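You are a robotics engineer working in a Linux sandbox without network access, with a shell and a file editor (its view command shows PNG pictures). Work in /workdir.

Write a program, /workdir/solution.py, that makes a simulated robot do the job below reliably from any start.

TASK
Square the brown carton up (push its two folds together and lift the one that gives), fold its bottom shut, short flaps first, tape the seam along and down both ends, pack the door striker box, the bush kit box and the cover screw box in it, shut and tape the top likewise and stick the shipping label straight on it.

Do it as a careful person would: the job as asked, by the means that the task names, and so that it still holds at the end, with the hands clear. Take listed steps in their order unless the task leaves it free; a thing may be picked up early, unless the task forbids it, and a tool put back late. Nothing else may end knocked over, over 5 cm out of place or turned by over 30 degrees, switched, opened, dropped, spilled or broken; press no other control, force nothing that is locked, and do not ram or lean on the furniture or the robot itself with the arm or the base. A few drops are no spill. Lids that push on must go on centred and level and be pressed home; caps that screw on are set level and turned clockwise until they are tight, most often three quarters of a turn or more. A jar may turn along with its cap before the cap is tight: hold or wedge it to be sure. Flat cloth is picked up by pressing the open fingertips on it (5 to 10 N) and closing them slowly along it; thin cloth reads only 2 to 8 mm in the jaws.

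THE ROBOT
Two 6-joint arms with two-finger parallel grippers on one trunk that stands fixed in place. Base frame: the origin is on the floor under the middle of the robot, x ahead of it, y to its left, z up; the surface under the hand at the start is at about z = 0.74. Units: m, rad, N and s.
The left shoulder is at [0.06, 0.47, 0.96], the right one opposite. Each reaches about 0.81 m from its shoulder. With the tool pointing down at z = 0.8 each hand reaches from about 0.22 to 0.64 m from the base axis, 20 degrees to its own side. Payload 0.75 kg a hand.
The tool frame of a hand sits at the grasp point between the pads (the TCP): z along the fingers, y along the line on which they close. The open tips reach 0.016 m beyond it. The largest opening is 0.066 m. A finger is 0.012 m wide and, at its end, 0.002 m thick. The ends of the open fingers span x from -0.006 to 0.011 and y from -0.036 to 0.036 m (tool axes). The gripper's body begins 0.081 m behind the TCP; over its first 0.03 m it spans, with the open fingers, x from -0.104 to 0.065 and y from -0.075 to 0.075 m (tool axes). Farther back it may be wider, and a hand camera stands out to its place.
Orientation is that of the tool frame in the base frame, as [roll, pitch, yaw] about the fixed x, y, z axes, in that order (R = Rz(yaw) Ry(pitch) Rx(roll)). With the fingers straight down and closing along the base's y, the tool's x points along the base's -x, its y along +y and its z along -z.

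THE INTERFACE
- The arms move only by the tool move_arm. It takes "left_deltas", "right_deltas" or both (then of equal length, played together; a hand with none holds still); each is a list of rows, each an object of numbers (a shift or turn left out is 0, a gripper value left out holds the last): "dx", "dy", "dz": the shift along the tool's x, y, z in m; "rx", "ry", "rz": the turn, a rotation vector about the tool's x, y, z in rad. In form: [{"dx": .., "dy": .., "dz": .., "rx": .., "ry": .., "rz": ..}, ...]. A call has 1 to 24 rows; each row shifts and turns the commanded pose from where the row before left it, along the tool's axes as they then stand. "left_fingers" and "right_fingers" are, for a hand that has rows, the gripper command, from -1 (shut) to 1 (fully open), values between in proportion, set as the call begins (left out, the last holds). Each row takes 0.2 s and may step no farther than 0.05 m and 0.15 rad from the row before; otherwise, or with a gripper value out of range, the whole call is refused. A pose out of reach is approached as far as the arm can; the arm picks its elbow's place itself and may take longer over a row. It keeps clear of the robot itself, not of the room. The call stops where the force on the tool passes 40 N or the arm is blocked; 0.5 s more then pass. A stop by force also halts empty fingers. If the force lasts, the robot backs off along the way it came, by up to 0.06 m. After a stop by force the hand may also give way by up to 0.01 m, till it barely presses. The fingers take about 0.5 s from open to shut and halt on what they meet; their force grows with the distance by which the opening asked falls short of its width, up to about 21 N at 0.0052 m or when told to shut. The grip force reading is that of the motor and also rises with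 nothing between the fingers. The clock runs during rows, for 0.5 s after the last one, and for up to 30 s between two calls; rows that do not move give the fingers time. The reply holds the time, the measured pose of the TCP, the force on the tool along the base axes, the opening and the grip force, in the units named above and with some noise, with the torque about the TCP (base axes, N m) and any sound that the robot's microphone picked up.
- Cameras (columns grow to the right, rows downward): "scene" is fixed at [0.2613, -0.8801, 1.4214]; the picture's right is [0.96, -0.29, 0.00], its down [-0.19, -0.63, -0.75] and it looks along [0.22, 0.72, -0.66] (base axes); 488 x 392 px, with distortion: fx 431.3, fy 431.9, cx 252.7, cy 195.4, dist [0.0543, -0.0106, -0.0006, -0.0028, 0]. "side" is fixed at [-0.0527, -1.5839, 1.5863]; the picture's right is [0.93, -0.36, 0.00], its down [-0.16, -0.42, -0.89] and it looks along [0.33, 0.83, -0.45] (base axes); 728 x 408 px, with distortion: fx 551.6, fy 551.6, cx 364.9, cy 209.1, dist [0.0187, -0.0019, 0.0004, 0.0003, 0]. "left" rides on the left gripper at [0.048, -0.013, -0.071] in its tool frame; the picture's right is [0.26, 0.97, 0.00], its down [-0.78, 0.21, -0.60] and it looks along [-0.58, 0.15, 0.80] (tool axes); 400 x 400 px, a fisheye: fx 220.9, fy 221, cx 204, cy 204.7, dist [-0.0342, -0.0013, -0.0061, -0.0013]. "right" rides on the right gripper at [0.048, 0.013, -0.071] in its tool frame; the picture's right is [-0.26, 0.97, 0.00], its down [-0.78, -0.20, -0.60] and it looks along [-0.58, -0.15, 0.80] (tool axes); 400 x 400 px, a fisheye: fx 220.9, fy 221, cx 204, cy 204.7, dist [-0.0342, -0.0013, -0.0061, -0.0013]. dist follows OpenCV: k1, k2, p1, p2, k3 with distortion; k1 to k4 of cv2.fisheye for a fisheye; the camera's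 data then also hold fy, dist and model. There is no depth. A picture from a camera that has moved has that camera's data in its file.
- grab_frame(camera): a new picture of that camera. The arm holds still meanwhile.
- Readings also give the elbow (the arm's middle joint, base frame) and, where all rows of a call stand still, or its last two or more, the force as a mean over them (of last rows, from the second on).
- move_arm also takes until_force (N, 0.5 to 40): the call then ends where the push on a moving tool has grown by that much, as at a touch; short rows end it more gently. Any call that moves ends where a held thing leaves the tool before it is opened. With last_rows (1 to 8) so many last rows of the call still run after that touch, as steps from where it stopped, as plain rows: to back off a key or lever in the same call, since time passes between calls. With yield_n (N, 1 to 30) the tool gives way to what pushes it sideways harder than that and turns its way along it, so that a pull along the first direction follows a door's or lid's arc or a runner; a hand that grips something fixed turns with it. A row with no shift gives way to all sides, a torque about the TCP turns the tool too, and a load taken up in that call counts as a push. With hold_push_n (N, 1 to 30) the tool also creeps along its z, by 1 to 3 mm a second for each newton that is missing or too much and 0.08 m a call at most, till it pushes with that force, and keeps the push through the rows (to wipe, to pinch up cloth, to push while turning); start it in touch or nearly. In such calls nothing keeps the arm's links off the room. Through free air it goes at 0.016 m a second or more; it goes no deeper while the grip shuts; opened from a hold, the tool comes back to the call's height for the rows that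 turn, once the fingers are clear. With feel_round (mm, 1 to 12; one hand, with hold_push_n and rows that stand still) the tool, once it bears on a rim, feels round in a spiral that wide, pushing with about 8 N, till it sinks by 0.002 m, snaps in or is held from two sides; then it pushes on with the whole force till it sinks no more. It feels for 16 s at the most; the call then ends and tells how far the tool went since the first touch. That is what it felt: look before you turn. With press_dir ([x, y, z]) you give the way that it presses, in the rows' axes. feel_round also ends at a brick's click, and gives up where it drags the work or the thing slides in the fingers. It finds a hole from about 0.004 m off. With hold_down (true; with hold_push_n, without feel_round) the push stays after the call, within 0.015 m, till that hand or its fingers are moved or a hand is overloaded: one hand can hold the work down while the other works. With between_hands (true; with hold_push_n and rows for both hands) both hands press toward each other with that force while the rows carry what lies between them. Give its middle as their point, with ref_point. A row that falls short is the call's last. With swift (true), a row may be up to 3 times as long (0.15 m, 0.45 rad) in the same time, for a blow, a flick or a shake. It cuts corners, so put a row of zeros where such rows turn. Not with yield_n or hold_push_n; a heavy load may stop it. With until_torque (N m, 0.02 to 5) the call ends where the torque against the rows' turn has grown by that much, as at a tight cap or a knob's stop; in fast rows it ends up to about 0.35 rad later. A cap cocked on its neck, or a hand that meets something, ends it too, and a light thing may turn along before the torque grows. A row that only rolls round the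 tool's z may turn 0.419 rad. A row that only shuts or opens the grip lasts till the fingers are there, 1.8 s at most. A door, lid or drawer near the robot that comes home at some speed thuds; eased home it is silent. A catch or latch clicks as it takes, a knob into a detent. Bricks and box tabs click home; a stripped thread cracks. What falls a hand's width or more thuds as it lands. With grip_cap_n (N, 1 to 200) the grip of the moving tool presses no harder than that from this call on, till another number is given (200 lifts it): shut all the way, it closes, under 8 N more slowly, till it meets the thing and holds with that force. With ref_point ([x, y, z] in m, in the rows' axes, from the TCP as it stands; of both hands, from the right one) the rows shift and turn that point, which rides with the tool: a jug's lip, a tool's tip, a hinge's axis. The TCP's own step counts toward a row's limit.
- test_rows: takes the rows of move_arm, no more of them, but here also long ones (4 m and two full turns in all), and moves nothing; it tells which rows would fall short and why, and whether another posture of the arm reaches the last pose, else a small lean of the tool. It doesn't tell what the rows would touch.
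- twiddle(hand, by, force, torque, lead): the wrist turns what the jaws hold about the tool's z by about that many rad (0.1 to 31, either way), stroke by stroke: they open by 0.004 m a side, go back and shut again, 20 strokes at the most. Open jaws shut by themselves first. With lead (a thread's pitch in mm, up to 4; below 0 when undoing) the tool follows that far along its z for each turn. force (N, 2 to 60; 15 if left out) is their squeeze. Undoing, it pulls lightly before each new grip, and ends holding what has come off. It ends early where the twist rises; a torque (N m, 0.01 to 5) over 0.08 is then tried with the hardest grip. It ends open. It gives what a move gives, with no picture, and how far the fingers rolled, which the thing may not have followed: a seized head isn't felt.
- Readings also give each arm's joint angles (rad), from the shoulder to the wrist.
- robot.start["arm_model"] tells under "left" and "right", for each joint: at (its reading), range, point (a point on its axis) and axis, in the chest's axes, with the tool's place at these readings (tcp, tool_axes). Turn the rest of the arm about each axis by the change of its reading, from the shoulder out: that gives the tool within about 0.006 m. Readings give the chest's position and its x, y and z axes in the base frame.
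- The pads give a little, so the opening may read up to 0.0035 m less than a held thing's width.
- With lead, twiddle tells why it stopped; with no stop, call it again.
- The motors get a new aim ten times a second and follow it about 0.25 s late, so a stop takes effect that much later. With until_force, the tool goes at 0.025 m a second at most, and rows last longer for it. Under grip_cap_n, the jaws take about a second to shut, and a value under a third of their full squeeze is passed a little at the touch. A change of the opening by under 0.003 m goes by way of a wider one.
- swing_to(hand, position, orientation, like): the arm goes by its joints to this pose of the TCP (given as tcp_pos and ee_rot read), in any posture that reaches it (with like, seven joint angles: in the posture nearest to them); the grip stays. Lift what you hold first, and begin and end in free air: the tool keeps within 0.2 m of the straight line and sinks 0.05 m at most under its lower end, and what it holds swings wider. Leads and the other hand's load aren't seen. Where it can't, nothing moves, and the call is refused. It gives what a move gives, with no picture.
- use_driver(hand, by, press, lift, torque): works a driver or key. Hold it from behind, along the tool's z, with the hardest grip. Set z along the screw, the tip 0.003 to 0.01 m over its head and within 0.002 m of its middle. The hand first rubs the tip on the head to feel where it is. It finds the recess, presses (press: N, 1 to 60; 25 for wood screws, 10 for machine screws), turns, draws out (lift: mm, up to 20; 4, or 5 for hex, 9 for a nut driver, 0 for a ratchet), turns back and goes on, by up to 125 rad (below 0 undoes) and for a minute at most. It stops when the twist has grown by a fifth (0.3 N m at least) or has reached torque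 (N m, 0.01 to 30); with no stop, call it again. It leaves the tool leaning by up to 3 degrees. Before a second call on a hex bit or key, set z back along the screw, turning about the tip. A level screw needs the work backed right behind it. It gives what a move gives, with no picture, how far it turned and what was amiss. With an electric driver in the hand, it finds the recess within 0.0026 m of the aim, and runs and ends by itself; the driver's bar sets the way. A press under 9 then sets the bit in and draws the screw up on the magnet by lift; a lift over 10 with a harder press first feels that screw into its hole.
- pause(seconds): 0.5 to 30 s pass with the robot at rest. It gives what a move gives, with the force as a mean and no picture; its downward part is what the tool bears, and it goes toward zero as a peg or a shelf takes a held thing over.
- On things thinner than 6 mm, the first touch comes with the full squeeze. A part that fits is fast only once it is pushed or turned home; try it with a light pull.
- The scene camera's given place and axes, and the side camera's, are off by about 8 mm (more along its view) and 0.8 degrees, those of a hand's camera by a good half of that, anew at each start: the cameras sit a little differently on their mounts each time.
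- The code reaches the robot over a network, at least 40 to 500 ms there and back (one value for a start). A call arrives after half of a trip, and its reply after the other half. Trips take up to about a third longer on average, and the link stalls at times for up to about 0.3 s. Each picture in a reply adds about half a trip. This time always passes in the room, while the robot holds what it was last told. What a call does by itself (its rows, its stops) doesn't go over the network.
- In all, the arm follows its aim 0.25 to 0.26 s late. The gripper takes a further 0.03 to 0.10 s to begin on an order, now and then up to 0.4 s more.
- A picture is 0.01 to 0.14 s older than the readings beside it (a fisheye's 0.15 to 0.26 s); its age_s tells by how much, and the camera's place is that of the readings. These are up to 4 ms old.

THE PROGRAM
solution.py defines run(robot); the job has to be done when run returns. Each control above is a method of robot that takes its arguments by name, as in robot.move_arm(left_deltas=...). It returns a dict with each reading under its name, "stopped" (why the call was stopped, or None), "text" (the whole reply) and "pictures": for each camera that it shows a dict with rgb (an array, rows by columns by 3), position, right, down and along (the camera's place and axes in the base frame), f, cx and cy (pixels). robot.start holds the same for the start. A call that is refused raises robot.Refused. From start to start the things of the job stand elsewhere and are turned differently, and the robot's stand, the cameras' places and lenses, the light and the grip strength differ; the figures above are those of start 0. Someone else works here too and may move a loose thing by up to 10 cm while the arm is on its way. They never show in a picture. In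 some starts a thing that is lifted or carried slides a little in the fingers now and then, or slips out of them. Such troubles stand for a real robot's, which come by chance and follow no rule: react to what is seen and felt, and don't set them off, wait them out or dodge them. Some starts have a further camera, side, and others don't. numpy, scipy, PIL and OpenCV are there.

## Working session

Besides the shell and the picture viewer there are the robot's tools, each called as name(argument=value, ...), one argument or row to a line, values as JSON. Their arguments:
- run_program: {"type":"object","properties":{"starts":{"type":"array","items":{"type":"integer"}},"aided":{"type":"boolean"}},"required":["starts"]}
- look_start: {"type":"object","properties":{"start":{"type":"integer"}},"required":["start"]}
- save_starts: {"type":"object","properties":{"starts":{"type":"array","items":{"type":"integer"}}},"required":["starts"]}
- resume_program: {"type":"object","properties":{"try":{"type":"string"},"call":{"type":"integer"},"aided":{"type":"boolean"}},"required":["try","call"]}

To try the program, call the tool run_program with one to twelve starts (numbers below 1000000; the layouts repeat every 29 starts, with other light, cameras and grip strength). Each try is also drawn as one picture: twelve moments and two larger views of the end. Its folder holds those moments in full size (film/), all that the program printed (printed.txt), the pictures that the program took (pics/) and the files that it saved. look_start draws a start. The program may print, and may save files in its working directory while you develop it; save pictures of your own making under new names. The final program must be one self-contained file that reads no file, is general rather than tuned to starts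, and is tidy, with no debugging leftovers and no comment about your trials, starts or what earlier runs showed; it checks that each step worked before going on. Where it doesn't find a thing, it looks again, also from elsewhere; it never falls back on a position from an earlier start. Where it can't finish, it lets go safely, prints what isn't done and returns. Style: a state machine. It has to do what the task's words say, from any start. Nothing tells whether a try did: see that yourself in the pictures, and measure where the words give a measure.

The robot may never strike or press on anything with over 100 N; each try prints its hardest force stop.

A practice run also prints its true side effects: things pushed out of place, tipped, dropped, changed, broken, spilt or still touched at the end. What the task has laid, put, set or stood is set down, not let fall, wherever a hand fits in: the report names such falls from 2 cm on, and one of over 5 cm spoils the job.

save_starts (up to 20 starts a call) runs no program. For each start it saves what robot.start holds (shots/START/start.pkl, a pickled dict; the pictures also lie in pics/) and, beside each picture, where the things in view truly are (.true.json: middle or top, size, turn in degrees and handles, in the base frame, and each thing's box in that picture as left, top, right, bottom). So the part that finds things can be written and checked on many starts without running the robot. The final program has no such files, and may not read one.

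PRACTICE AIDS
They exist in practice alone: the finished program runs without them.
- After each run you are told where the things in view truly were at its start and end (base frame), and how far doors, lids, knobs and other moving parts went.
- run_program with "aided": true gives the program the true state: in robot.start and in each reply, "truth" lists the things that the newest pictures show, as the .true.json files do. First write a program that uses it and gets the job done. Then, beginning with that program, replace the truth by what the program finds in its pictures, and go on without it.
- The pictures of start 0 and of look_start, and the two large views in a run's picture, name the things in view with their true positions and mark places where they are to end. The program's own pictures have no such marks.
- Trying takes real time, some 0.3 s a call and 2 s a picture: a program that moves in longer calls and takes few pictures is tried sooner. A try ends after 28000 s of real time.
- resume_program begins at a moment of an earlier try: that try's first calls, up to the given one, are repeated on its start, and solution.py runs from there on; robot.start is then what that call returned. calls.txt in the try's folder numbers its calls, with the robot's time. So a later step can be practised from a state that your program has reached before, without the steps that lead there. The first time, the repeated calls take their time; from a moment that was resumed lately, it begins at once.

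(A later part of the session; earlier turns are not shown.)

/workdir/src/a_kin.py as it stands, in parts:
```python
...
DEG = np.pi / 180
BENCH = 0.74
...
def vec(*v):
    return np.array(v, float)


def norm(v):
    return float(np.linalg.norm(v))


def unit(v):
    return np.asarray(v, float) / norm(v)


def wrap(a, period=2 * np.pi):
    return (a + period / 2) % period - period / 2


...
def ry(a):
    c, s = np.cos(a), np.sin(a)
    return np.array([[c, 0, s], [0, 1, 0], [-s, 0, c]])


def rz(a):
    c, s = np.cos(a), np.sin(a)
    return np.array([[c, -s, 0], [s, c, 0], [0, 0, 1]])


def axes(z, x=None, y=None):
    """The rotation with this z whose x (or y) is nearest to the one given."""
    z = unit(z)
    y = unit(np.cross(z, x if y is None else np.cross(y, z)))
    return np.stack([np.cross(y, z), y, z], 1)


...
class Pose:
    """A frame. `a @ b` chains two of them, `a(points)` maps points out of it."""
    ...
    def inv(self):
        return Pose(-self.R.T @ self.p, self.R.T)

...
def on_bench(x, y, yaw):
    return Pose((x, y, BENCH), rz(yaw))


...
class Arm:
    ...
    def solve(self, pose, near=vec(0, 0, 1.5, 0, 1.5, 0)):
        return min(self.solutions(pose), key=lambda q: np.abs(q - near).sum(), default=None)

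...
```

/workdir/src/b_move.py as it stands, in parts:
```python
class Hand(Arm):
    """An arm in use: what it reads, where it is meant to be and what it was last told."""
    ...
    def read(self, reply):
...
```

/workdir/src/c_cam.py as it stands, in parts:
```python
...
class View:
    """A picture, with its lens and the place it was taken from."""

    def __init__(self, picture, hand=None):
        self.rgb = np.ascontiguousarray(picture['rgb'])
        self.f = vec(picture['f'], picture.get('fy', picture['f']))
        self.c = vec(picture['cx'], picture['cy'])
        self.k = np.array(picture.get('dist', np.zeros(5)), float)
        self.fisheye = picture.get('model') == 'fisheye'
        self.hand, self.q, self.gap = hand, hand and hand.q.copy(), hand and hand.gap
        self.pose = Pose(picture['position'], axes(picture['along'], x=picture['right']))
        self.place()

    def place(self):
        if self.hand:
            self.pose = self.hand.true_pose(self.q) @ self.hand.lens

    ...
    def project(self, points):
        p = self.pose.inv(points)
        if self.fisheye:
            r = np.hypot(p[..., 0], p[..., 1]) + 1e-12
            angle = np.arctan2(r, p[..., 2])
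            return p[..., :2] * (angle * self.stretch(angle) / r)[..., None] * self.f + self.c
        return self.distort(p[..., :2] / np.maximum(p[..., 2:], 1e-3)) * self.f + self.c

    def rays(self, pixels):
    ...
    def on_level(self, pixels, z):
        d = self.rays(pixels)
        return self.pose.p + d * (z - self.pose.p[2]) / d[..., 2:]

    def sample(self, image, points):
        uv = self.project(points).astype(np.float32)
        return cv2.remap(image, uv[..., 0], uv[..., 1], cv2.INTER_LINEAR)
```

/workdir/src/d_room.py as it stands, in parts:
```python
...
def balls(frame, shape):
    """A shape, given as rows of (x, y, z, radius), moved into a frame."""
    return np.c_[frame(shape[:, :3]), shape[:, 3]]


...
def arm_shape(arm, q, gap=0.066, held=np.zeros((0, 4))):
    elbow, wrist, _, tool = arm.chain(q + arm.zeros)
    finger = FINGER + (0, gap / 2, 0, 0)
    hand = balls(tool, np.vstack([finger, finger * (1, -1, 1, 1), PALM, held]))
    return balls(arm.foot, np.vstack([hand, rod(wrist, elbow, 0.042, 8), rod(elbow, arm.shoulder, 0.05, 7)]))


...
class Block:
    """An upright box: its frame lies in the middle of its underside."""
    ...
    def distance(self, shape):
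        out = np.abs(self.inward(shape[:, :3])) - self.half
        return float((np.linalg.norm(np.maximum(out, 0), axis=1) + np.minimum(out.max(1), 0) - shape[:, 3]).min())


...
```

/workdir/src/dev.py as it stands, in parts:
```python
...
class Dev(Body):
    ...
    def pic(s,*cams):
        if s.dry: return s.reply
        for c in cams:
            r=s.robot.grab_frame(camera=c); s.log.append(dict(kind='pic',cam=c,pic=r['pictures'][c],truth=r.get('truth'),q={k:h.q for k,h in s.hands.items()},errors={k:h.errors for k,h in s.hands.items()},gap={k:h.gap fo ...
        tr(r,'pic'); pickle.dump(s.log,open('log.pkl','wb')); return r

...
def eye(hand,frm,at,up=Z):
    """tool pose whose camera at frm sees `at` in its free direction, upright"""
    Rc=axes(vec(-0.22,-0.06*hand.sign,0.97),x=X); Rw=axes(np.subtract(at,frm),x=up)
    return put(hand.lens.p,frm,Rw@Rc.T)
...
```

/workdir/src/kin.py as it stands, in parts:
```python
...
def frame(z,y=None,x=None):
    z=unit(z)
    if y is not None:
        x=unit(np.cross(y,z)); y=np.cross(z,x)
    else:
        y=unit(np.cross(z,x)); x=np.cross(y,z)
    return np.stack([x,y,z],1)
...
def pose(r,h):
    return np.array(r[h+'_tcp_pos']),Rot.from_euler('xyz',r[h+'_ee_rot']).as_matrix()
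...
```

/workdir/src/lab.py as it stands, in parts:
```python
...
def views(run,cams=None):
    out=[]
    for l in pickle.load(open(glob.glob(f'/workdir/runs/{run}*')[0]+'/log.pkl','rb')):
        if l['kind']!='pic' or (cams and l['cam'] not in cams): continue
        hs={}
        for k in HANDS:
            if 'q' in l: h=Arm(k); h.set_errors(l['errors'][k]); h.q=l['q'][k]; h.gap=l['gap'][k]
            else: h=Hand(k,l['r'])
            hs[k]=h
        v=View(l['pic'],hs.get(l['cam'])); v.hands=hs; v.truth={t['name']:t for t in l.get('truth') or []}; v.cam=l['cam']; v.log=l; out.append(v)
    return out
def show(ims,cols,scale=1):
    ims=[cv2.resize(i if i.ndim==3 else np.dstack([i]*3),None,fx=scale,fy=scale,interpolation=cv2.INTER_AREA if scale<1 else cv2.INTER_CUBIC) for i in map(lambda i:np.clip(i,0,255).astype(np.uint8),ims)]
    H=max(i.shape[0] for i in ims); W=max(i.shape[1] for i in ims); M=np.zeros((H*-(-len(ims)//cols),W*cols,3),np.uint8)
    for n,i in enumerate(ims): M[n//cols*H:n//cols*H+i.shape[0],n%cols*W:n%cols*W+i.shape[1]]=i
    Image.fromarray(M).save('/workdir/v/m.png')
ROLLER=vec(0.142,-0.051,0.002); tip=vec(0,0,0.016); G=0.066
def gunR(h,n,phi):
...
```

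View /workdir/v/m.png

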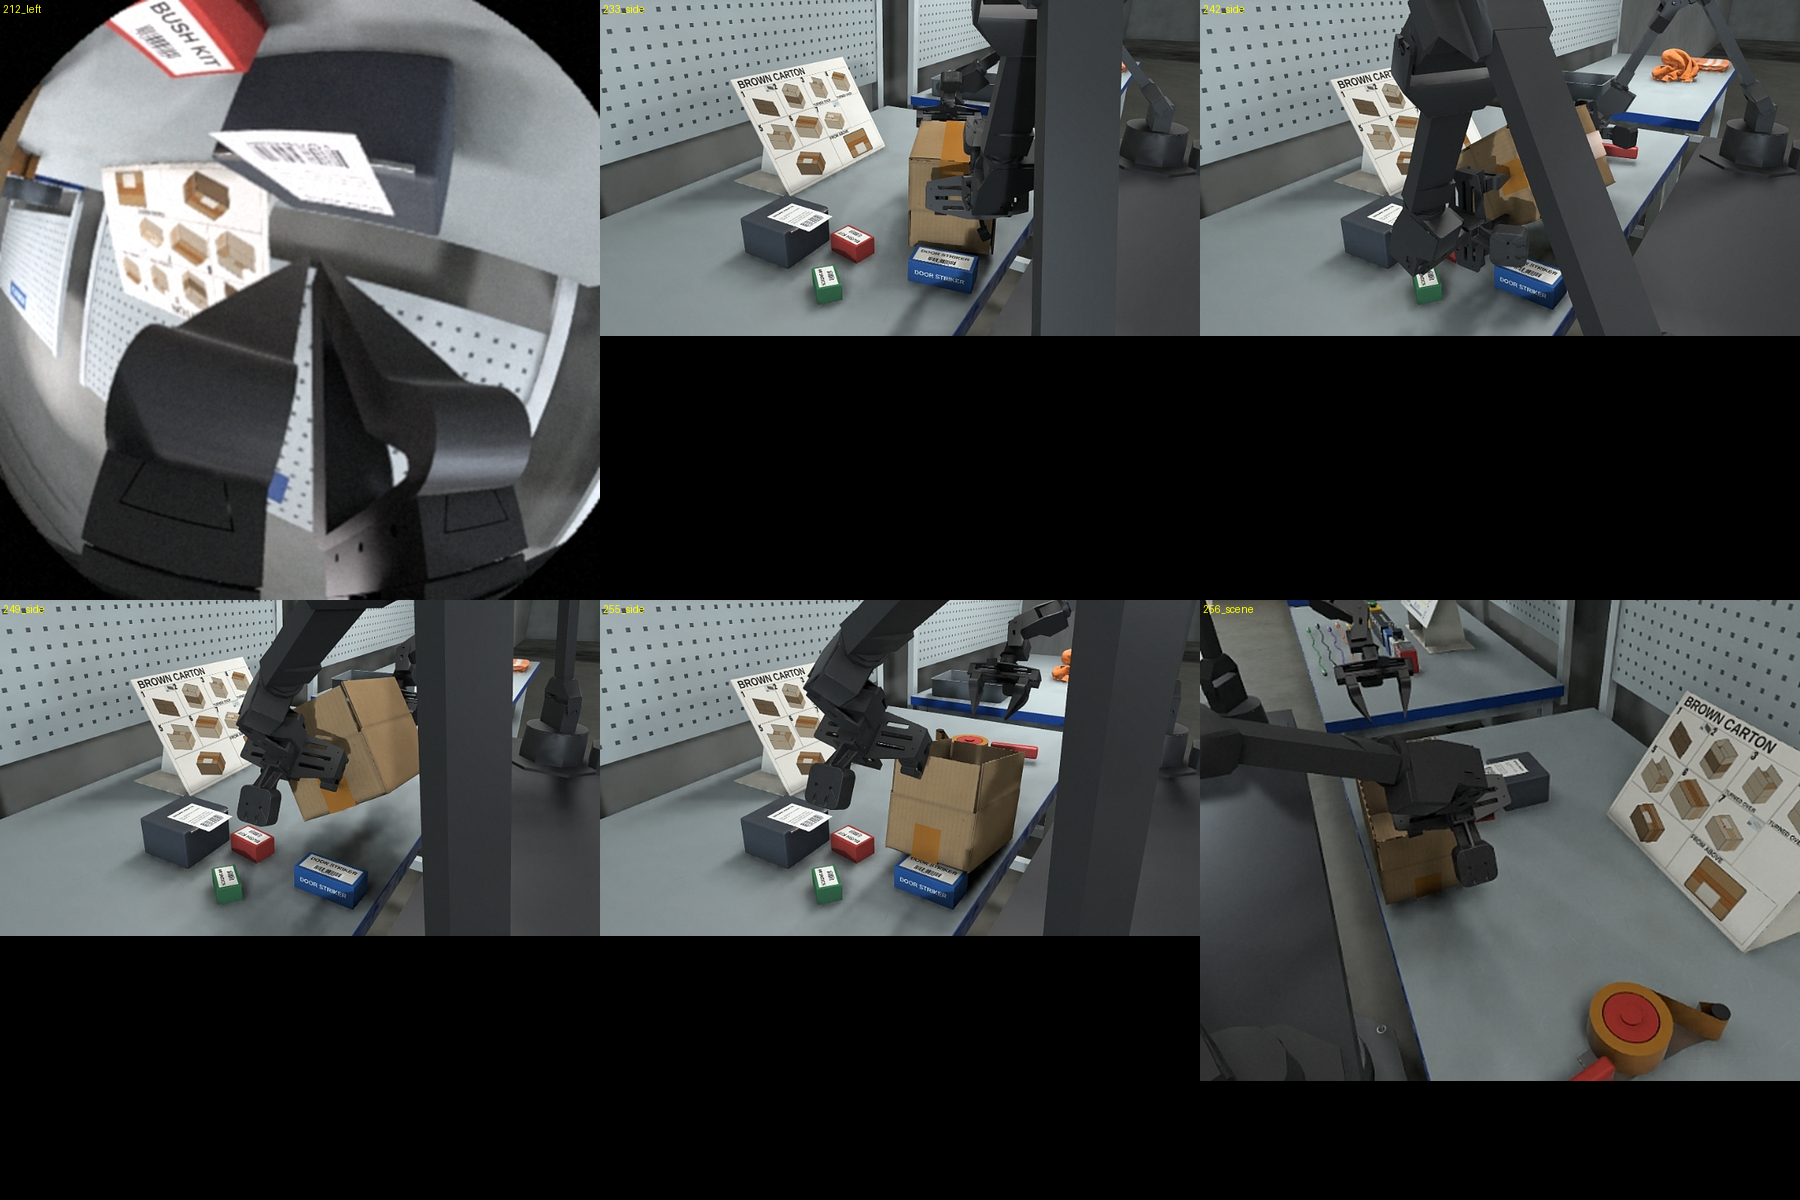

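```bash
cd /workdir; cat > /tmp/a.py <<'X'
exec(open('/workdir/src/lab.py').read())
for run in ('030','032','039','045','057','063'):
  try:
    for v in views(run):
        t=v.truth
        if 'door striker box' in t: print(run,v.cam,[(k[:18],t[k].get('centre',t[k].get('top')),t[k]['yaw']) for k in t if k in('door striker box','brown carton inside')]); break
  except Exception as e: print(run,e)
X
python3 /tmp/a.py
```

```text
030 side [('door striker box', [0.323, 0.072, 0.761], -169.0)]
032 side [('door striker box', [0.323, 0.072, 0.761], -169.0), ('brown carton insid', [0.375, -0.094, 0.911], -91.0)]
039 side [('door striker box', [0.323, 0.072, 0.761], -169.0), ('brown carton insid', [0.393, -0.112, 0.911], -95.0)]
045 right [('door striker box', [0.323, 0.072, 0.761], -169.0), ('brown carton insid', [0.372, -0.094, 0.911], -89.0)]
057 scene [('door striker box', [0.323, 0.072, 0.761], -169.0), ('brown carton insid', [0.372, -0.088, 0.911], -60.0)]
063 scene [('door striker box', [0.323, 0.072, 0.761], -169.0), ('brown carton insid', [0.375, -0.087, 0.911], -59.0)]
```

```bash
cd /workdir
cp exp.py exp_flip.py; cat src/pnp.py src/fitcal.py; python3 - <<'X'
import pickle
t=pickle.load(open('/workdir/truth.pkl','rb'))
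for s in t:
    if 'leaflet' in t[s]: print(s,{k:v for k,v in t[s]['leaflet'].items() if k in('centre','size','yaw','tilt')})
c=pickle.load(open('/workdir/cal.pkl','rb'))
import numpy as np; np.set_printoptions(linewidth=200,suppress=True)
for k in c: print(k,(c[k]*1e3).round(0))
X
```

```text
import sys; sys.path.insert(0,'/workdir/src')
from lib0 import *
from scipy.optimize import least_squares
from PIL import Image
np.set_printoptions(linewidth=220,suppress=True)
def brown(rgb):
    f=cv2.GaussianBlur(rgb.astype(np.float32),(0,0),0.7)
    return (f[...,0]-f[...,2]),f.mean(2)
def ztop(u): return np.where(u<0.04,0.7465+(u+0.11)/0.15*0.005,0.7525)
def outline(n=14):
    P=[];D=[]
    for s in(-1,1):
        for u in np.linspace(-0.1,0.25,2*n):
            if abs(u-0.04)<0.012 or abs(u-0.11)<0.01: continue
            top=[u,s*(0.1225 if u<0.04 else 0.126),float(ztop(u))]
            bot=[u,s*(0.126 if u<0.11 else 0.1225),0.74 if u<0.11 else 0.7405+(u-0.11)/0.15*0.005]
            mid=[u,bot[1],bot[2]+0.003]
            P.append([top,mid,bot]); D.append([-s,0,0])
    for v in np.linspace(-0.115,0.115,2*n):
        if abs(abs(v)-0.05)<0.008: continue
        e=0.0 if abs(v)<0.05 else 0.003
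        P.append([[-0.11+e,v,0.7465],[-0.11+e,v,0.743],[-0.11+e,v,0.74]]); D.append([0,-1,0])
        P.append([[0.26-e,v,0.7525],[0.26-e,v,0.749],[0.26-e,v,0.746]]); D.append([0,1,0])
    return np.array(P),np.array(D,float)
def fit(cam,c,yaw):
    P,D=outline(); Rc=rz(yaw); P=P@Rc.T+c; D=D@Rc.T
    B,G=brown(cam.rgb); p0,R0=cam.p.copy(),cam.R.copy(); x=np.zeros(6)
    for it,w in enumerate([22,10,5,4]):
        uv=cam.project(P); t=cam.project(P[:,0]+D*0.002)-uv[:,0]; t/=np.linalg.norm(t,axis=1)[:,None]; n=np.stack([-t[:,1],t[:,0]],1)
        k=np.argmax((uv*n[:,None]).sum(2),1); Q=P[np.arange(len(P)),k]; uv=cam.project(Q)
        s=np.arange(-w-3,w+3.1,0.25); S=(uv[:,None]+n[:,None]*s[None,:,None]).astype(np.float32)
        b=cv2.remap(B,S[...,0],S[...,1],cv2.INTER_LINEAR); g=cv2.remap(G,S[...,0],S[...,1],cv2.INTER_LINEAR)
        d=b[:,:-8]-b[:,8:]; j=np.argmax(d[:,8:-8],1)+8; i=np.arange(len(P))
        ok=(d[i,j]>12)&(g[i,j+16]>65)&(b[i,j+16]<0.5*b[i,j-8])
        m=uv+n*s[j+4][:,None]
        def res(x):
            cam.p=p0+x[:3]; cam.R=rot(x[3:])@R0
            return np.r_[((cam.project(Q[ok])-m[ok])*n[ok]).sum(1),x[:3]/0.1,x[3:]/0.3]
        o=least_squares(res,x,loss='cauchy',f_scale=[3,1.5,0.7,0.5][it]); x=o.x; r=res(x)
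    sd=np.sqrt(np.diag(np.linalg.inv(o.jac.T@o.jac)))*0.5
    return x,np.median(np.abs(r)),ok.sum(),sd,m[ok],cam.project(Q)
def run(d):
    L=[l for l in pickle.load(open(d+'/log.pkl','rb')) if l['kind']=='pic']
    t=[t for l in L for t in l['truth'] if t['name']=='brown carton'][0]
    c=np.array(t['centre'])*[1,1,0]; out=[]; ims=[]
    for l in L:
        cam=Cam(l['pic']); p0,R0=cam.p.copy(),cam.R.copy(); x,e,n,sd,m,q=fit(cam,c,np.radians(t['yaw']))
        h=l['cam']; out.append(dict(h=h,x=x,e=e,n=n,sd=sd,r=l['r'],p0=p0,R0=R0))
        im=cam.rgb.copy()
        for a in q: cv2.circle(im,tuple(np.round(a).astype(int)),1,(0,255,0),-1)
        if h in HANDS: ims.append(im)
    return out,ims
if __name__=='__main__':
    for d in sys.argv[1:]:
        out,ims=run(d); pickle.dump(out,open(d+'/pnp.pkl','wb'))
        if d==sys.argv[1]:
          for o in out:
            h=o['h']; s=''
            if h in HANDS:
                p,R=pose(o['r'],h); dp=o['x'][:3]+(rot(o['x'][3:])-np.eye(3))@(p-o['p0'])
                s=f"q {joints(o['r'],h).round(1)} tcp {(dp*1e3).round(0)} rot_tool {np.degrees(R.T@o['x'][3:]).round(1)}"
            print(h[0],'%.2f'%o['e'],o['n'],'sd %.1f'%(o['sd'][:3].max()*1e3),(o['x'][:3]*1e3).round(0),np.degrees(o['x'][3:]).round(1),s)
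          Image.fromarray(np.vstack([np.hstack(ims[i:i+4]) for i in(0,30)])).save('/workdir/v/m.png')
import sys; sys.path.insert(0,'/workdir/src')
from lib0 import *
np.set_printoptions(linewidth=220,suppress=True)
def skew(v): return np.array([[0,-v[2],v[1]],[v[2],0,-v[0]],[-v[1],v[0],0]])
def grav(h,q):
    J=jac(h,q); p,R=fk(h,q); c=p-R[:,2]*0.11
    Jc=J[:3]-skew(c-p)@J[3:]; t=-Jc[2]*9.8*0.9
    t[2]+=9.8*0.8*0.17*np.sin(q[1]+q[2]); t[1]+=9.8*(0.8*0.17*np.sin(q[1]+q[2])+(0.8*0.306+0.8*0.2)*np.sin(q[1]+BEND))
    return t
def cols(h,o,kinds):
    q=joints(o['r'],h); p,R=fk(h,q); J=jac(h,q); Jc=np.vstack([J[:3]-skew(o['p0']-p)@J[3:],J[3:]]); C=[]
    g=grav(h,q)
    for k in kinds:
        if k=='off': C.append(Jc*np.pi/180)
        if k=='mp': C.append(np.vstack([R,np.zeros((3,3))])*1e-3)
        if k=='mr': C.append(np.vstack([np.zeros((3,3)),R])[:,:2]*np.pi/180)
        if k=='g': C.append((Jc*g)[:,1:5]*np.pi/180)
        if k=='s': C.append((Jc*np.tanh(g/0.05))[:,3:5]*np.pi/180)
        if k=='bp': C.append(np.vstack([np.eye(3),np.zeros((3,3))])*1e-3)
        if k=='br': C.append(np.vstack([-skew(o['p0']-SHOULDER[h]),np.eye(3)])[:,:2]*np.pi/180)
    return np.hstack(C)
W=np.array([1e3]*3+[57.3*5]*3)
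if __name__=='__main__':
  for kinds in[('off','mp','mr'),('off','mp','mr','g'),('off','mp','mr','s'),('off','mp','mr','bp','br'),('off','mp','mr','g','s')]:
    print(kinds)
    for s in(6,13,18):
        O=pickle.load(open(f'/workdir/runs/006_start{s}/pnp.pkl','rb'))
        for h in HANDS:
            S=[o for o in O if o['h']==h and o['n']>70 and o['e']<0.35 and o['sd'][:3].max()<0.003]
            A=np.vstack([cols(h,o,kinds)*W[:,None] for o in S]); y=np.concatenate([o['x']*W for o in S])
            x=np.linalg.lstsq(A,y,rcond=None)[0]; r=(y-A@x).reshape(-1,6)
            print(s,h[0],len(S),'rms mm %.1f deg %.2f'%(r[:,:3].std(),r[:,3:].std()/5),x.round(1))
27 {'centre': [0.813, -0.378, 0.873], 'size': [0.42, 0.193, 0.265], 'yaw': -106.0, 'tilt': 0}
(6, 'left') [ 11.  10.  -5. -38. -36.  -2.  -7.  -0.  -4.  -7.   0.  -0.  -0.   1.   1.  -3.]
(6, 'right') [ 14.  -7.  -4. -45. -19.  -5.  -4.   1.   1.   0.  10.  -1.   1.  -0.  -2. -10.]
(13, 'left') [  5.   4.  -8. -37.  45.  51.   7.  -1.  -1.   0.   9.   6.  -1.  -2.   3.  -6.]
(13, 'right') [  8.  -9.   7. -28.  22. -17.   7.   1.   2.  -1.   8.  -5.  -2.   1.   5. -10.]
(18, 'left') [-3.  3. -2.  5. 30.  7.  7. -0. -6. -8.  3. -1.  5.  2. -6.  3.]
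(18, 'right') [  1.  -9.  -1. -12.  25. -49.   5.   1.   1.  -1.  11.  -2.  -4.  -1.  -5.  -4.]
```

```bash
cd /workdir; cat > /tmp/a.py <<'X'
exec(open('/workdir/src/lab.py').read())
ims=[]
for s in range(29):
    st=pickle.load(open(f'/workdir/shots/{s}/start.pkl','rb')); v=View(st['pictures']['scene'])
    xs,ys=np.meshgrid(np.arange(1.0,0.15,-0.005),np.arange(0.7,-1.0,-0.005),indexing='ij')
    im=v.sample(v.rgb,np.dstack([xs,ys,np.full_like(xs,BENCH)]))
    for x in(0.25,0.7): im[int((1-x)/0.005),::3]=(255,255,0)
    for y in(0.3,0,-0.75): im[::3,int((0.7-y)/0.005)]=(255,255,0)
    cv2.putText(im,str(s),(2,14),0,0.5,(255,0,255),2); ims.append(im)
show(ims,5)
X
python3 /tmp/a.py
```

```text
(no output)
```

View /workdir/v/m.png

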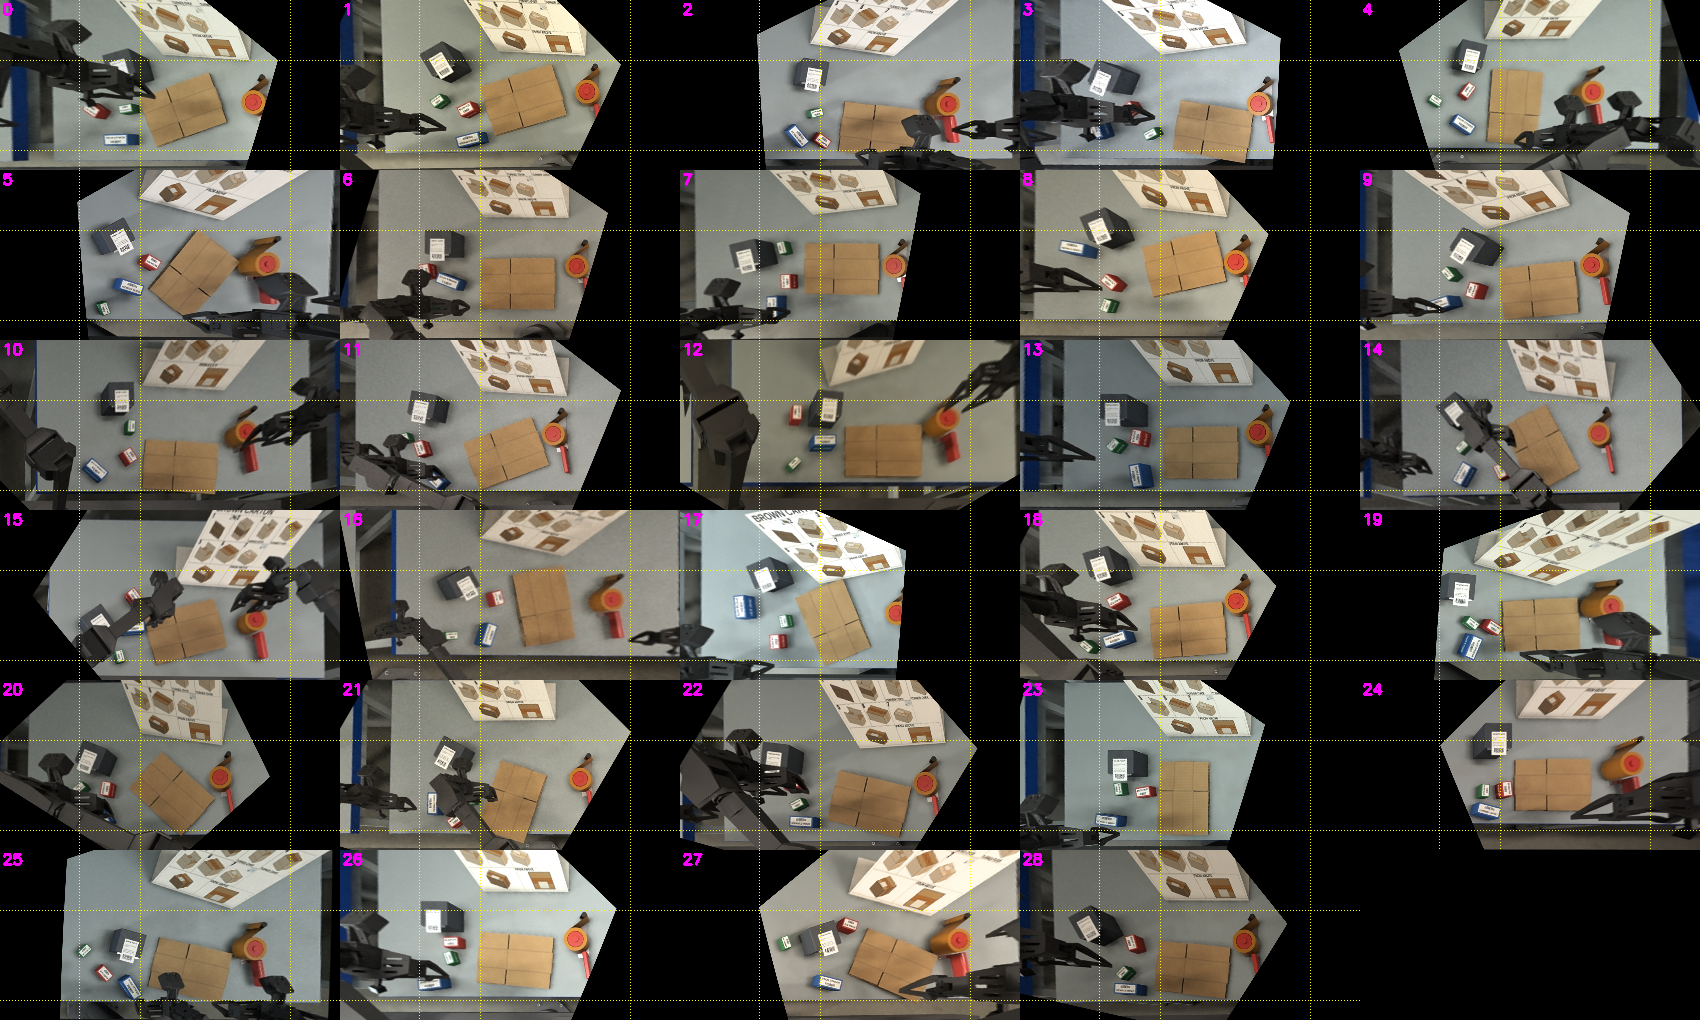

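```bash
cd /workdir
cat > src/e_shapes.py <<'X'


# ---------------------------------------------------------------- what the things look like

HALF_LONG, HALF_WIDE, CARD, FLAP = 0.11, 0.075, 0.0034, 0.075
LONG_HINGE, SHORT_HINGE = 0.051, 0.0475
FLAT = 2 * DEG
BOXES = {'cover screw box': ('green', vec(0.06, 0.04, 0.03)), 'bush kit box': ('red', vec(0.07, 0.048, 0.036)),
         'door striker box': ('blue', vec(0.11, 0.052, 0.042))}
LABEL, FEEDER, FEEDER_SET = vec(0.1, 0.064, 0), vec(0.118, 0.12, 0.075), 0.033
HUB, ROLLER, GUN_HEIGHT = vec(0.036, 0.009, 0), vec(0.141, -0.051, 0.001), 0.029


def sheet(middle, a, b):
    return np.asarray(middle, float) + np.array([a + b, b - a, -a - b, a - b])


def disc(middle, radius):
    return np.array([middle + rz(a) @ X * radius for a in np.arange(24) * 15 * DEG])


def cuboid(frame, size):
    """The faces of a box; its frame lies in the middle of its underside."""
    half = np.diag(size) / 2
    return [frame(sheet(half[2] + s * half[i], half[i - 1], half[i - 2])) for i in range(3) for s in (1, -1)]


def carton_faces(frame, opening, upper=(0, 0, 0, 0), lower=(0, 0, 0, 0)):
    """Both sides of each panel. The frame is in the middle, y along the long walls and z through the flaps;
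    these are listed in the order +x, +y, -x, -y."""
    along, across = Y * HALF_LONG, vec(np.sin(opening), np.cos(opening), 0) * HALF_WIDE
    faces = []
    for i, (middle, half) in enumerate([(across, along), (along, -across), (-across, -along), (-along, across)]):
        run, hinge = unit(half), SHORT_HINGE if i % 2 else LONG_HINGE
        out = vec(run[1], -run[0], 0)
        faces += [sheet(middle + out * t, half, Z * hinge) for t in (0, CARD)]
        for up, a in ((Z, upper[i]), (-Z, lower[i])):
            reach, side = (up * np.cos(a) - out * np.sin(a)) * FLAP / 2, (out * np.cos(a) + up * np.sin(a)) * CARD / 2
            centre = middle + out * CARD / 2 + up * hinge + reach
            faces += [sheet(centre + s * side, half - run * 0.003, reach) for s in (1, -1)]
    return list(frame(np.array(faces)))


def lying_frame(place, opening):
    """The frame of a carton that lies on its front wall, whose middle is at `place`."""
    middle = vec(np.cos(opening), 0, np.sin(opening)) * HALF_WIDE + Z * CARD
    return place @ Pose(middle, axes(Y, x=Z))


def flat_faces(place, opening=FLAT):
    return carton_faces(lying_frame(place, opening), opening)


def label_faces(place):
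    return [place(sheet(Z * FEEDER[2], X * LABEL[0] / 2, Y * LABEL[1] / 2))]


def leaflet_faces(place):
    return [place(sheet((0.075, 0, 0.132), vec(0.075, 0, 0.132), Y * 0.21))]


def gun_faces(gun):
    """The red parts of the tape gun: its hub and its handle."""
    return [gun(disc(HUB + Z * 0.025, 0.037))] + cuboid(gun @ Pose((-0.0885, -0.018, -0.015)), (0.125, 0.02, 0.03))


def lying_gun_faces(place):
    return gun_faces(place + Z * GUN_HEIGHT)
X
cat > src/f_see.py <<'X'


# ---------------------------------------------------------------- finding and measuring

TINTS = {'brown': (1, 0, -1), 'red': (1, -1.3, 0.3), 'green': (-0.7, 1, -0.3), 'blue': (-0.7, -0.3, 1),
         'white': (0, 0.3, 0.7)}
SEARCH_MIN, SEARCH_MAX = vec(0.2, -0.85), vec(0.95, 0.5)


def tint(view, colour):
    """A picture that is the brighter the more a pixel has of the colour."""
    return cv2.GaussianBlur(view.rgb.astype(np.float32) @ np.float32(TINTS[colour]), (0, 0), 0.7)


def level_grid(low, high, step, z):
    xs, ys = np.meshgrid(np.arange(low[0], high[0], step), np.arange(low[1], high[1], step))
    return np.dstack([xs, ys, np.full_like(xs, z)])


def colour_mask(view, colour):
    rgb = cv2.GaussianBlur(view.rgb.astype(np.float32), (0, 0), 0.7) + 10
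    seen = view.sample(rgb, level_grid((0.27, -0.7), (0.75, 0.4), 0.01, BENCH)).reshape(-1, 3)
    grey = seen[(seen.min(1) > 65) & (seen.max(1) < 1.3 * seen.min(1))]
    r, g, b = np.log(rgb / (np.median(grey, 0) if len(grey) > 50 else 150)).transpose(2, 0, 1)
    masks = {'brown': (r - b > 0.3) & (r - b < 1.0) & (r - g > 0.1) & (r - g < 0.45) & (g - b > 0.12) & (r > -0.6),
             'red': (r - g > 0.45) & (g - b < 0.4 * (r - g)),
             'green': (g - r > 0.17) & (g - b > 0.1),
             'blue': (b - r > 0.35) & (b - g > 0.14),
             'white': (r > 0.2) & (b > 0.08)}
    return masks[colour].astype(np.uint8)


def blobs(view, mask, z, least, most):
    """The patches of a mask that lie over the bench and cover a fitting area: (middle, filled patch)."""
    for contour in cv2.findContours(mask, cv2.RETR_EXTERNAL, cv2.CHAIN_APPROX_SIMPLE)[0]:
        hull = cv2.convexHull(contour)[:, 0]
        if len(hull) < 3 or view.rays(hull)[:, 2].max() > -0.1:
            continue
        ground = view.on_level(hull, z)
        middle = (ground.min(0) + ground.max(0)) / 2
        if least < cv2.contourArea(np.float32(ground[:, :2])) < most \
                and (middle[:2] > SEARCH_MIN).all() and (middle[:2] < SEARCH_MAX).all():
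            yield middle, cv2.fillConvexPoly(np.zeros_like(mask), hull, 1)


def match(view, mask, faces_at, near, span, yaws, step, rim):
    """Where on the bench, within `span` of `near`, a shape best covers a mask: (score up to 1, place)."""
    level = np.vstack(faces_at(on_bench(0, 0, 0)))[:, 2].mean()
    lens, shadows = view.pose.p, []
    for yaw in yaws:
        faces = faces_at(on_bench(near[0], near[1], yaw))
        shadows.append([(lens + (f - lens) * (level - lens[2]) / (f[:, 2:] - lens[2]))[:, :2] - near[:2] for f in faces])
    half = int((max(np.abs(np.vstack(s)).max() for s in shadows) + rim) / step) + 1
    low = near[:2] - span
    ground = view.sample(mask.astype(np.float32), level_grid(low - half * step, near[:2] + span + half * step, step, level))
    best = -1.0, None
    for yaw, shadow in zip(yaws, shadows):
        inside = np.zeros((2 * half + 1, 2 * half + 1), np.float32)
        for face in shadow:
            cv2.fillConvexPoly(inside, np.int32((face / step + half) * 16), 1, shift=4)
        around = cv2.dilate(inside, np.ones((2 * int(rim / step) + 1,) * 2)) - inside
        scores = cv2.matchTemplate(ground, inside / inside.sum() - 0.6 * around / around.sum(), cv2.TM_CCORR)
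        _, score, _, cell = cv2.minMaxLoc(scores)
        if score > best[0]:
            best = score, on_bench(*(low + vec(*cell) * step), yaw)
    return best


def outline(view, faces):
    """Points on the outline of a shape that the robot does not hide: weights of its corners, and outward normals."""
    corners, weights, runs = np.vstack(faces), [], []
    canvas = np.zeros((view.rgb.shape[0] * 4, view.rgb.shape[1] * 4), np.uint8)
    spacing, pick, first = norm(np.ptp(corners, axis=0)) / 45, np.eye(len(corners)), 0
    for face in faces:
        border = []
        for k in range(len(face)):
            a, b = first + k, first + (k + 1) % len(face)
            count = int(norm(corners[b] - corners[a]) / spacing) + 1
            shares = (np.arange(count)[:, None] + 0.5) / count
            weights.append(pick[a] * (1 - shares) + pick[b] * shares)
            runs.append(np.tile(corners[b] - corners[a], (count, 1)))
            border += [corners[a], weights[-1] @ corners]
        first += len(face)
        cv2.fillPoly(canvas, [np.int32(np.clip(view.project(np.vstack(border)), -2000, 2000) * 64)], 1, shift=4)
    weights = np.vstack(weights)
    points = weights @ corners
    pixels = view.project(points)
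    run = view.project(points + np.vstack(runs) * 0.01) - pixels
    normals = run[:, ::-1] * (1, -1) / (np.linalg.norm(run, axis=1, keepdims=True) + 1e-9)
    behind, ahead = (cv2.remap(canvas, np.float32((pixels + s * 0.5 * normals) * 4)[None], None, cv2.INTER_NEAREST)[0]
                     for s in (-1, 1))
    keep = (behind != ahead) & view.shows(points)
    return weights[keep], (normals * (1.0 * behind - ahead)[:, None])[keep]


def edges(image, pixels, normals, reach):
    """How far along each normal the picture falls off most steeply, and whether it does so clearly."""
    steps = np.arange(-reach - 1, reach + 1.1, 0.25)
    profiles = cv2.remap(image, np.float32(pixels[:, None] + normals[:, None] * steps[:, None]), None,
                         cv2.INTER_LINEAR, borderMode=cv2.BORDER_REPLICATE)
    fall = profiles[:, :-8] - profiles[:, 8:]
    best = (fall * (1 - 0.3 * (steps[4:-4] / reach) ** 2)).argmax(1)
    return steps[best + 4], fall[np.arange(len(best)), best] > 6


class Fit:
    """Lays the outline of `build(values)` on the edges in some views. `spread` is how far the guess may be off;
    `shares` tells for each view how much of the outline was met, `doubt` how well each value is known."""

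    def __init__(self, views, colour, build, guess, spread, reaches=(12, 6, 3, 3)):
        guess, spread = np.array(guess, float), np.array(spread, float)
        images = [tint(view, colour) for view in views]
        x = np.zeros(len(guess))
        for reach in reaches:
            faces, found = build(guess + x * spread), []
            for view, image in zip(views, images):
                weights, normals = outline(view, faces)
                pixels = view.project(weights @ np.vstack(faces))
                off, clear = edges(image, pixels, normals, reach) if len(pixels) else (pixels[:, 0], np.zeros(0, bool))
                found.append((weights[clear], normals[clear], ((pixels * normals).sum(1) + off)[clear], len(clear)))

            def misses(x):
                corners = np.vstack(build(guess + x * spread))
                return [(view.project(w @ corners) * n).sum(1) - at for view, (w, n, at, _) in zip(views, found)]

            miss = np.concatenate(misses(x))
            slope = np.stack([np.concatenate(misses(x + d)) - miss for d in np.eye(len(x)) * 1e-3], 1) * 1e3
            step = np.zeros(len(x))
            for scale in np.geomspace(reach, max(reach / 8, 0.6), 15):
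                trust = slope.T / (1 + ((miss + slope @ step) / scale) ** 2) ** 2 / (3 * scale) ** 2
                knowledge = trust @ slope + np.eye(len(x))
                step = -np.linalg.solve(knowledge, trust @ miss + x)
            x = x + step
        met, self.counts = np.array([(np.abs(m) < 1.2).sum() for m in misses(x)]), np.array([f[3] for f in found])
        self.values, self.doubt = guess + x * spread, np.sqrt(np.diag(np.linalg.inv(knowledge))) * spread
        self.shares, self.share = met / np.maximum(self.counts, 1), met.sum() / max(self.counts.sum(), 20)


def flat_values(place):
    return vec(place.p[0], place.p[1], place.yaw)


def fit_place(views, colour, faces_at, place, reaches=(12, 6, 3, 3)):
    fit = Fit(views, colour, lambda v: faces_at(on_bench(*v)), flat_values(place), (0.03, 0.03, 0.3), reaches)
    return fit, on_bench(*fit.values)


def turns(first, last, step):
    return np.arange(first, last, step) * DEG


def best_of(matches, least):
    score, place = max(matches, key=lambda m: m[0], default=(0, None))
    return place if score > least else None


def spot_flat(view):
    middle, span = (SEARCH_MIN + SEARCH_MAX) / 2, (SEARCH_MAX - SEARCH_MIN) / 2
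    return best_of([match(view, colour_mask(view, 'brown'), flat_faces, middle, span, turns(0, 180, 3), 0.005, 0.02)], 0.5)


def right_way_round(views, place):
    """The flat carton fits its outline both ways round; the dark slots between its upper flaps tell which it is."""
    def slots(place):
        darkness = 0.0
        for view in views:
            for v in (-0.11, -0.095, -0.08, -0.065, 0.065, 0.08, 0.095, 0.11):
                line = place(np.linspace((0.028, v, 0.011), (0.052, v, 0.011), 25))
                if view.shows(line).all():
                    red = view.sample(view.rgb, line[None])[0, :, 0]
                    darkness += 1 - red.min() / (np.median(red) + 1)
        return darkness

    return max((place, place @ Pose(X * 2 * HALF_WIDE, rz(np.pi))), key=slots)


def spot_box(view, colour, size, avoid=None):
    top, found = size[0] * size[1], []
    mask = cv2.morphologyEx(colour_mask(view, colour), cv2.MORPH_CLOSE, np.ones((5, 5)))
    for middle, patch in blobs(view, mask, BENCH + size[2] / 2, 0.15 * top, 4.5 * top):
        if avoid is None or avoid.distance(np.r_[middle, 0][None]) > 0:
            found.append(match(view, patch, lambda p: cuboid(p, size), middle, 0.04, turns(0, 180, 7.5), 0.002, 0.01))
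    return best_of(found, 0.2)


def spot_gun(view):
    mask = colour_mask(view, 'red')
    return best_of([match(view, mask, lying_gun_faces, middle, 0.1, turns(0, 360, 5), 0.003, 0.012)
                    for middle, _ in blobs(view, mask, BENCH + 0.05, 0.002, 0.02)], 0.35)


def spot_label(view):
    """The label's place has its x toward the feeder, whose dark top shows round it."""
    white = cv2.morphologyEx(colour_mask(view, 'white'), cv2.MORPH_CLOSE, np.ones((5, 5)))
    light, found = view.rgb.max(2), []
    border = np.array([(x, y, FEEDER[2]) for x in (-0.01, 0.02, 0.05, 0.07) for y in (-0.048, 0.048)] + [(0.068, 0, FEEDER[2])])
    for middle, patch in blobs(view, white, BENCH + FEEDER[2], 0.003, 0.012):
        score, place = match(view, patch, label_faces, middle, 0.03, turns(0, 180, 4), 0.002, 0.008)
        for way in (place, place @ Pose(R=rz(np.pi))):
            found.append((score - view.sample(light, way(border)[None]).mean() / light[patch > 0].mean(), way))
    return best_of(found, 0.15)


def spot_leaflet(view):
    white = cv2.morphologyEx(colour_mask(view, 'white'), cv2.MORPH_OPEN, np.ones((3, 3)))
    found = []
    for near, patch in blobs(view, white, BENCH + 0.13, 0.04, 0.5):
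        for span in (0.25, 0.05):
            score, place = match(view, patch, leaflet_faces, near, span, turns(-60, 61, 4), 0.006, 0.03)
            near = place.p
        found.append((score, place))
    return best_of(found, 0.3)
X
python3 - <<'X'
import re
p='/workdir/src/c_cam.py'; s=open(p).read()
s=s.replace("""    def __init__(self, picture, hand=None):
""","""    def __init__(self, picture, hand=None, robot_shape=np.zeros((0, 4))):
""").replace("""        self.place()

    def place""","""        self.place()
        self.cover = balls(self.pose.inv, robot_shape)
        self.cover = self.cover[np.linalg.norm(self.cover[:, :3], axis=1) > self.cover[:, 3] + 0.005]

    def place""")
s+='''
    def shows(self, points):
        """Which of the points are in the picture, with no part of the robot before them."""
        pixels, p = self.project(points), self.pose.inv(points)
        inside = (pixels > 5).all(1) & (pixels < vec(*self.rgb.shape[1::-1]) - 6).all(1)
        depth = np.linalg.norm(p, axis=1, keepdims=True)
        nearest = np.clip(p / depth @ self.cover[:, :3].T, 0, depth)[..., None] * (p / depth)[:, None]
        free = np.linalg.norm(nearest - self.cover[:, :3], axis=2) > self.cover[:, 3] * 1.1
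        return inside & (p[:, 2] > 0.45 * depth[:, 0]) & free.all(1)
'''
open(p,'w').write(s)
X
sed -i 's/^ROLLER=vec(0.142,-0.051,0.002); tip/tip/' src/lab.py
cat >> src/lab.py <<'X'
import time
TR=pickle.load(open('/workdir/truth.pkl','rb'))
def shot(s,cam='scene'):
    st=pickle.load(open(f'/workdir/shots/{s}/start.pkl','rb')); hs={h:Hand(h,st) for h in HANDS}
    if cam not in st['pictures']: return None
    return View(st['pictures'][cam],hs.get(cam),np.vstack([arm_shape(h,h.q,h.gap) for h in hs.values()]))
def draw(v,faces,im=None,col=(0,255,0),k=1):
    if im is None: im=cv2.resize(v.rgb,None,fx=k,fy=k,interpolation=cv2.INTER_CUBIC)
    w,n=outline(v,faces)
    for a in v.project(w@np.vstack(faces)): x,y=np.round((a+0.5)*k-0.5).astype(int); im[y,x]=col
    return im
def perr(p,t,period=np.pi,off=0):
    if p is None: return 'NONE'
    return '%d,%d,%d'%(*((p.p[:2]-t['centre'][:2])*1e3).round(),round(wrap(p.yaw-(t['yaw']+off)*DEG,period)/DEG))
X
sed -i "s/v=View(l\['pic'\],hs.get(l\['cam'\]));/v=View(l['pic'],hs.get(l['cam']),np.vstack([arm_shape(h,h.q,h.gap) for h in hs.values()]));/" src/lab.py
cat > /tmp/a.py <<'X'
exec(open('/workdir/src/lab.py').read())
ims=[]
for s in range(29):
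    t0=time.time(); v=shot(s); T=TR[s]; im=v.rgb.copy()
    f=spot_flat(v); o=[]
    if f: fit,f=fit_place([v],'brown',flat_faces,f,(6,3)); f=right_way_round([v],f); o.append('%.2f'%fit.share); draw(v,flat_faces(f),im)
    o.append(perr(f,T['brown carton'],2*np.pi))
    g=spot_gun(v); gb=g and Block(g,(0.33,0.15,0.06))
    for n,(c,sz) in BOXES.items():
        p=spot_box(v,c,sz,gb); o.append(perr(p,T[n]))
    l=spot_label(v); o.append(perr(l,T['shipping label'],2*np.pi,90))
    lf=spot_leaflet(v)
    if g: draw(v,lying_gun_faces(g),im)
    if lf: draw(v,leaflet_faces(lf),im,(255,0,0))
    print(s,*o,g and (flat_values(g)*(100,100,57)).round(),lf and (flat_values(lf)*(100,100,57)).round(),'%.1f'%(time.time()-t0)); ims.append(im)
show([ims[i] for i in(12,15,21,27)],4)
X
python3 /tmp/a.py
```

```text
0 0.71 0,17,1 2,19,-2 0,23,5 -1,21,-1 NONE [ 46. -62.  50.] [ 72. -29.  -8.] 0.7
1 0.70 0,9,1 -5,20,10 -5,14,3 -7,12,1 1,27,2 [ 49. -56.  10.] [ 74. -27.  -8.] 0.7
2 0.99 5,-10,1 5,-12,1 6,-11,6 3,-15,5 3,-11,-2 [ 44. -58.  10.] [ 75. -16.  -8.] 0.8
3 0.86 10,-9,0 10,-10,-6 NONE -10,-27,86 13,-3,-1 [ 44. -53.  10.] [ 75. -20.   4.] 0.7
4 0.91 8,-2,-2 8,-5,-6 8,-4,-2 10,-6,3 7,-6,-3 [ 49. -41.  10.] [ 81. -13.   0.] 0.8
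5 0.70 15,-29,-2 8,-6,2 9,-12,0 6,-10,3 9,-14,-1 [ 54. -57.  95.] [ 80. -20. -16.] 0.9
6 0.82 -7,10,0 NONE -6,-19,-18 -6,7,-2 -7,9,0 [ 48. -51.  10.] [ 76. -24.   0.] 0.6
7 0.79 -3,17,0 -5,12,-7 -4,-26,-2 18,-25,84 -4,12,7 [ 48. -40.  10.] [ 80. -16.   4.] 0.6
8 0.79 2,4,1 1,5,5 5,13,2 9,15,1 9,14,-179 [ 49. -41.  10.] [ 79.  -9. -12.] 0.7
9 0.83 -13,14,1 -10,26,5 -13,16,4 -10,17,-3 -8,26,1 [ 48. -51.  10.] [ 77. -14.  16.] 0.8
10 0.95 -5,25,2 -14,30,49 -10,28,4 -10,23,-3 -9,23,-1 [ 48. -48.  10.] [ 75. -21.   0.] 0.7
11 0.95 -4,16,2 1,-2,-42 -5,13,-18 -30,-36,43 -2,19,-1 [ 48. -40.  10.] [ 74. -22.  -4.] 0.7
12 0.91 -11,-10,3 -21,3,0 -15,-3,-4 -12,-2,0 -10,-4,-2 [ 53. -58.  10.] None 0.7
13 0.67 -7,-6,0 -8,-17,12 -6,-13,-5 -5,-8,-3 -4,-8,0 [ 48. -53.  10.] [ 77. -23.  -4.] 0.7
14 0.97 -14,-6,1 -38,-31,16 NONE -34,-35,7 -18,0,0 [ 48. -52.  10.] [ 72. -34.  -8.] 0.7
15 1.00 -33,16,0 -31,16,0 -26,28,-67 -54,4,33 -7,25,-176 [ 40. -54.  10.] [ 62. -38.  -4.] 0.6
16 0.99 -24,-35,-1 NONE -23,-25,-2 -22,-25,3 -24,-29,0 [ 51. -60.  10.] [ 82. -21. -12.] 0.7
17 1.00 12,0,-1 12,-17,-12 15,-40,-4 14,-10,-6 13,2,1 [ 47. -44.  65.] [ 65. -14.  -4.] 0.7
18 0.65 -3,2,1 -3,-4,3 -3,0,3 -2,0,-3 -3,3,-1 [ 49. -42.  10.] [ 72. -11.   0.] 0.8
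19 0.81 -3,0,1 -4,1,2 -3,-1,3 -6,-2,2 -3,12,-14 [ 53. -48.  90.] [ 67.  -5. -12.] 0.9
20 0.60 -20,-6,-1 -31,-55,-60 -31,-25,-6 NONE -34,-23,-2 [ 46. -42.  10.] [ 70. -22.  -8.] 0.7
21 0.81 -24,-14,0 NONE NONE -62,-67,82 -29,-33,0 [ 46. -52.  10.] [ 79. -18.   0.] 0.5
22 0.81 -3,17,0 -3,19,-6 NONE -3,22,3 22,29,-93 [ 44. -55.  10.] [ 67. -41.   4.] 0.6
23 0.94 0,-6,0 -3,-16,0 -1,-11,-2 -2,-17,0 -3,-11,0 None [ 72. -23.  -4.] 0.5
24 0.79 -17,0,2 -13,-1,-5 -15,-2,2 -15,-1,-1 -14,-1,0 [ 52. -56.  10.] None 0.7
25 0.82 -9,-2,0 -6,-2,1 -8,-2,3 -7,-1,5 -4,4,-13 [ 48. -52.  10.] [ 78. -25. -20.] 0.8
26 0.74 18,12,0 16,-1,-42 20,9,-2 16,7,0 18,11,0 [ 51. -51.  10.] [ 79. -21.  -4.] 0.7
27 0.73 9,5,1 -1,8,3 -1,12,-55 2,3,0 0,7,-1 [ 50. -61.  10.] [ 73. -35. -16.] 0.9
28 0.73 -3,7,1 -10,-16,17 -14,-15,-52 -7,-17,-4 -15,-11,-176 [ 49. -46.  10.] [ 74. -22.  -4.] 0.8
```

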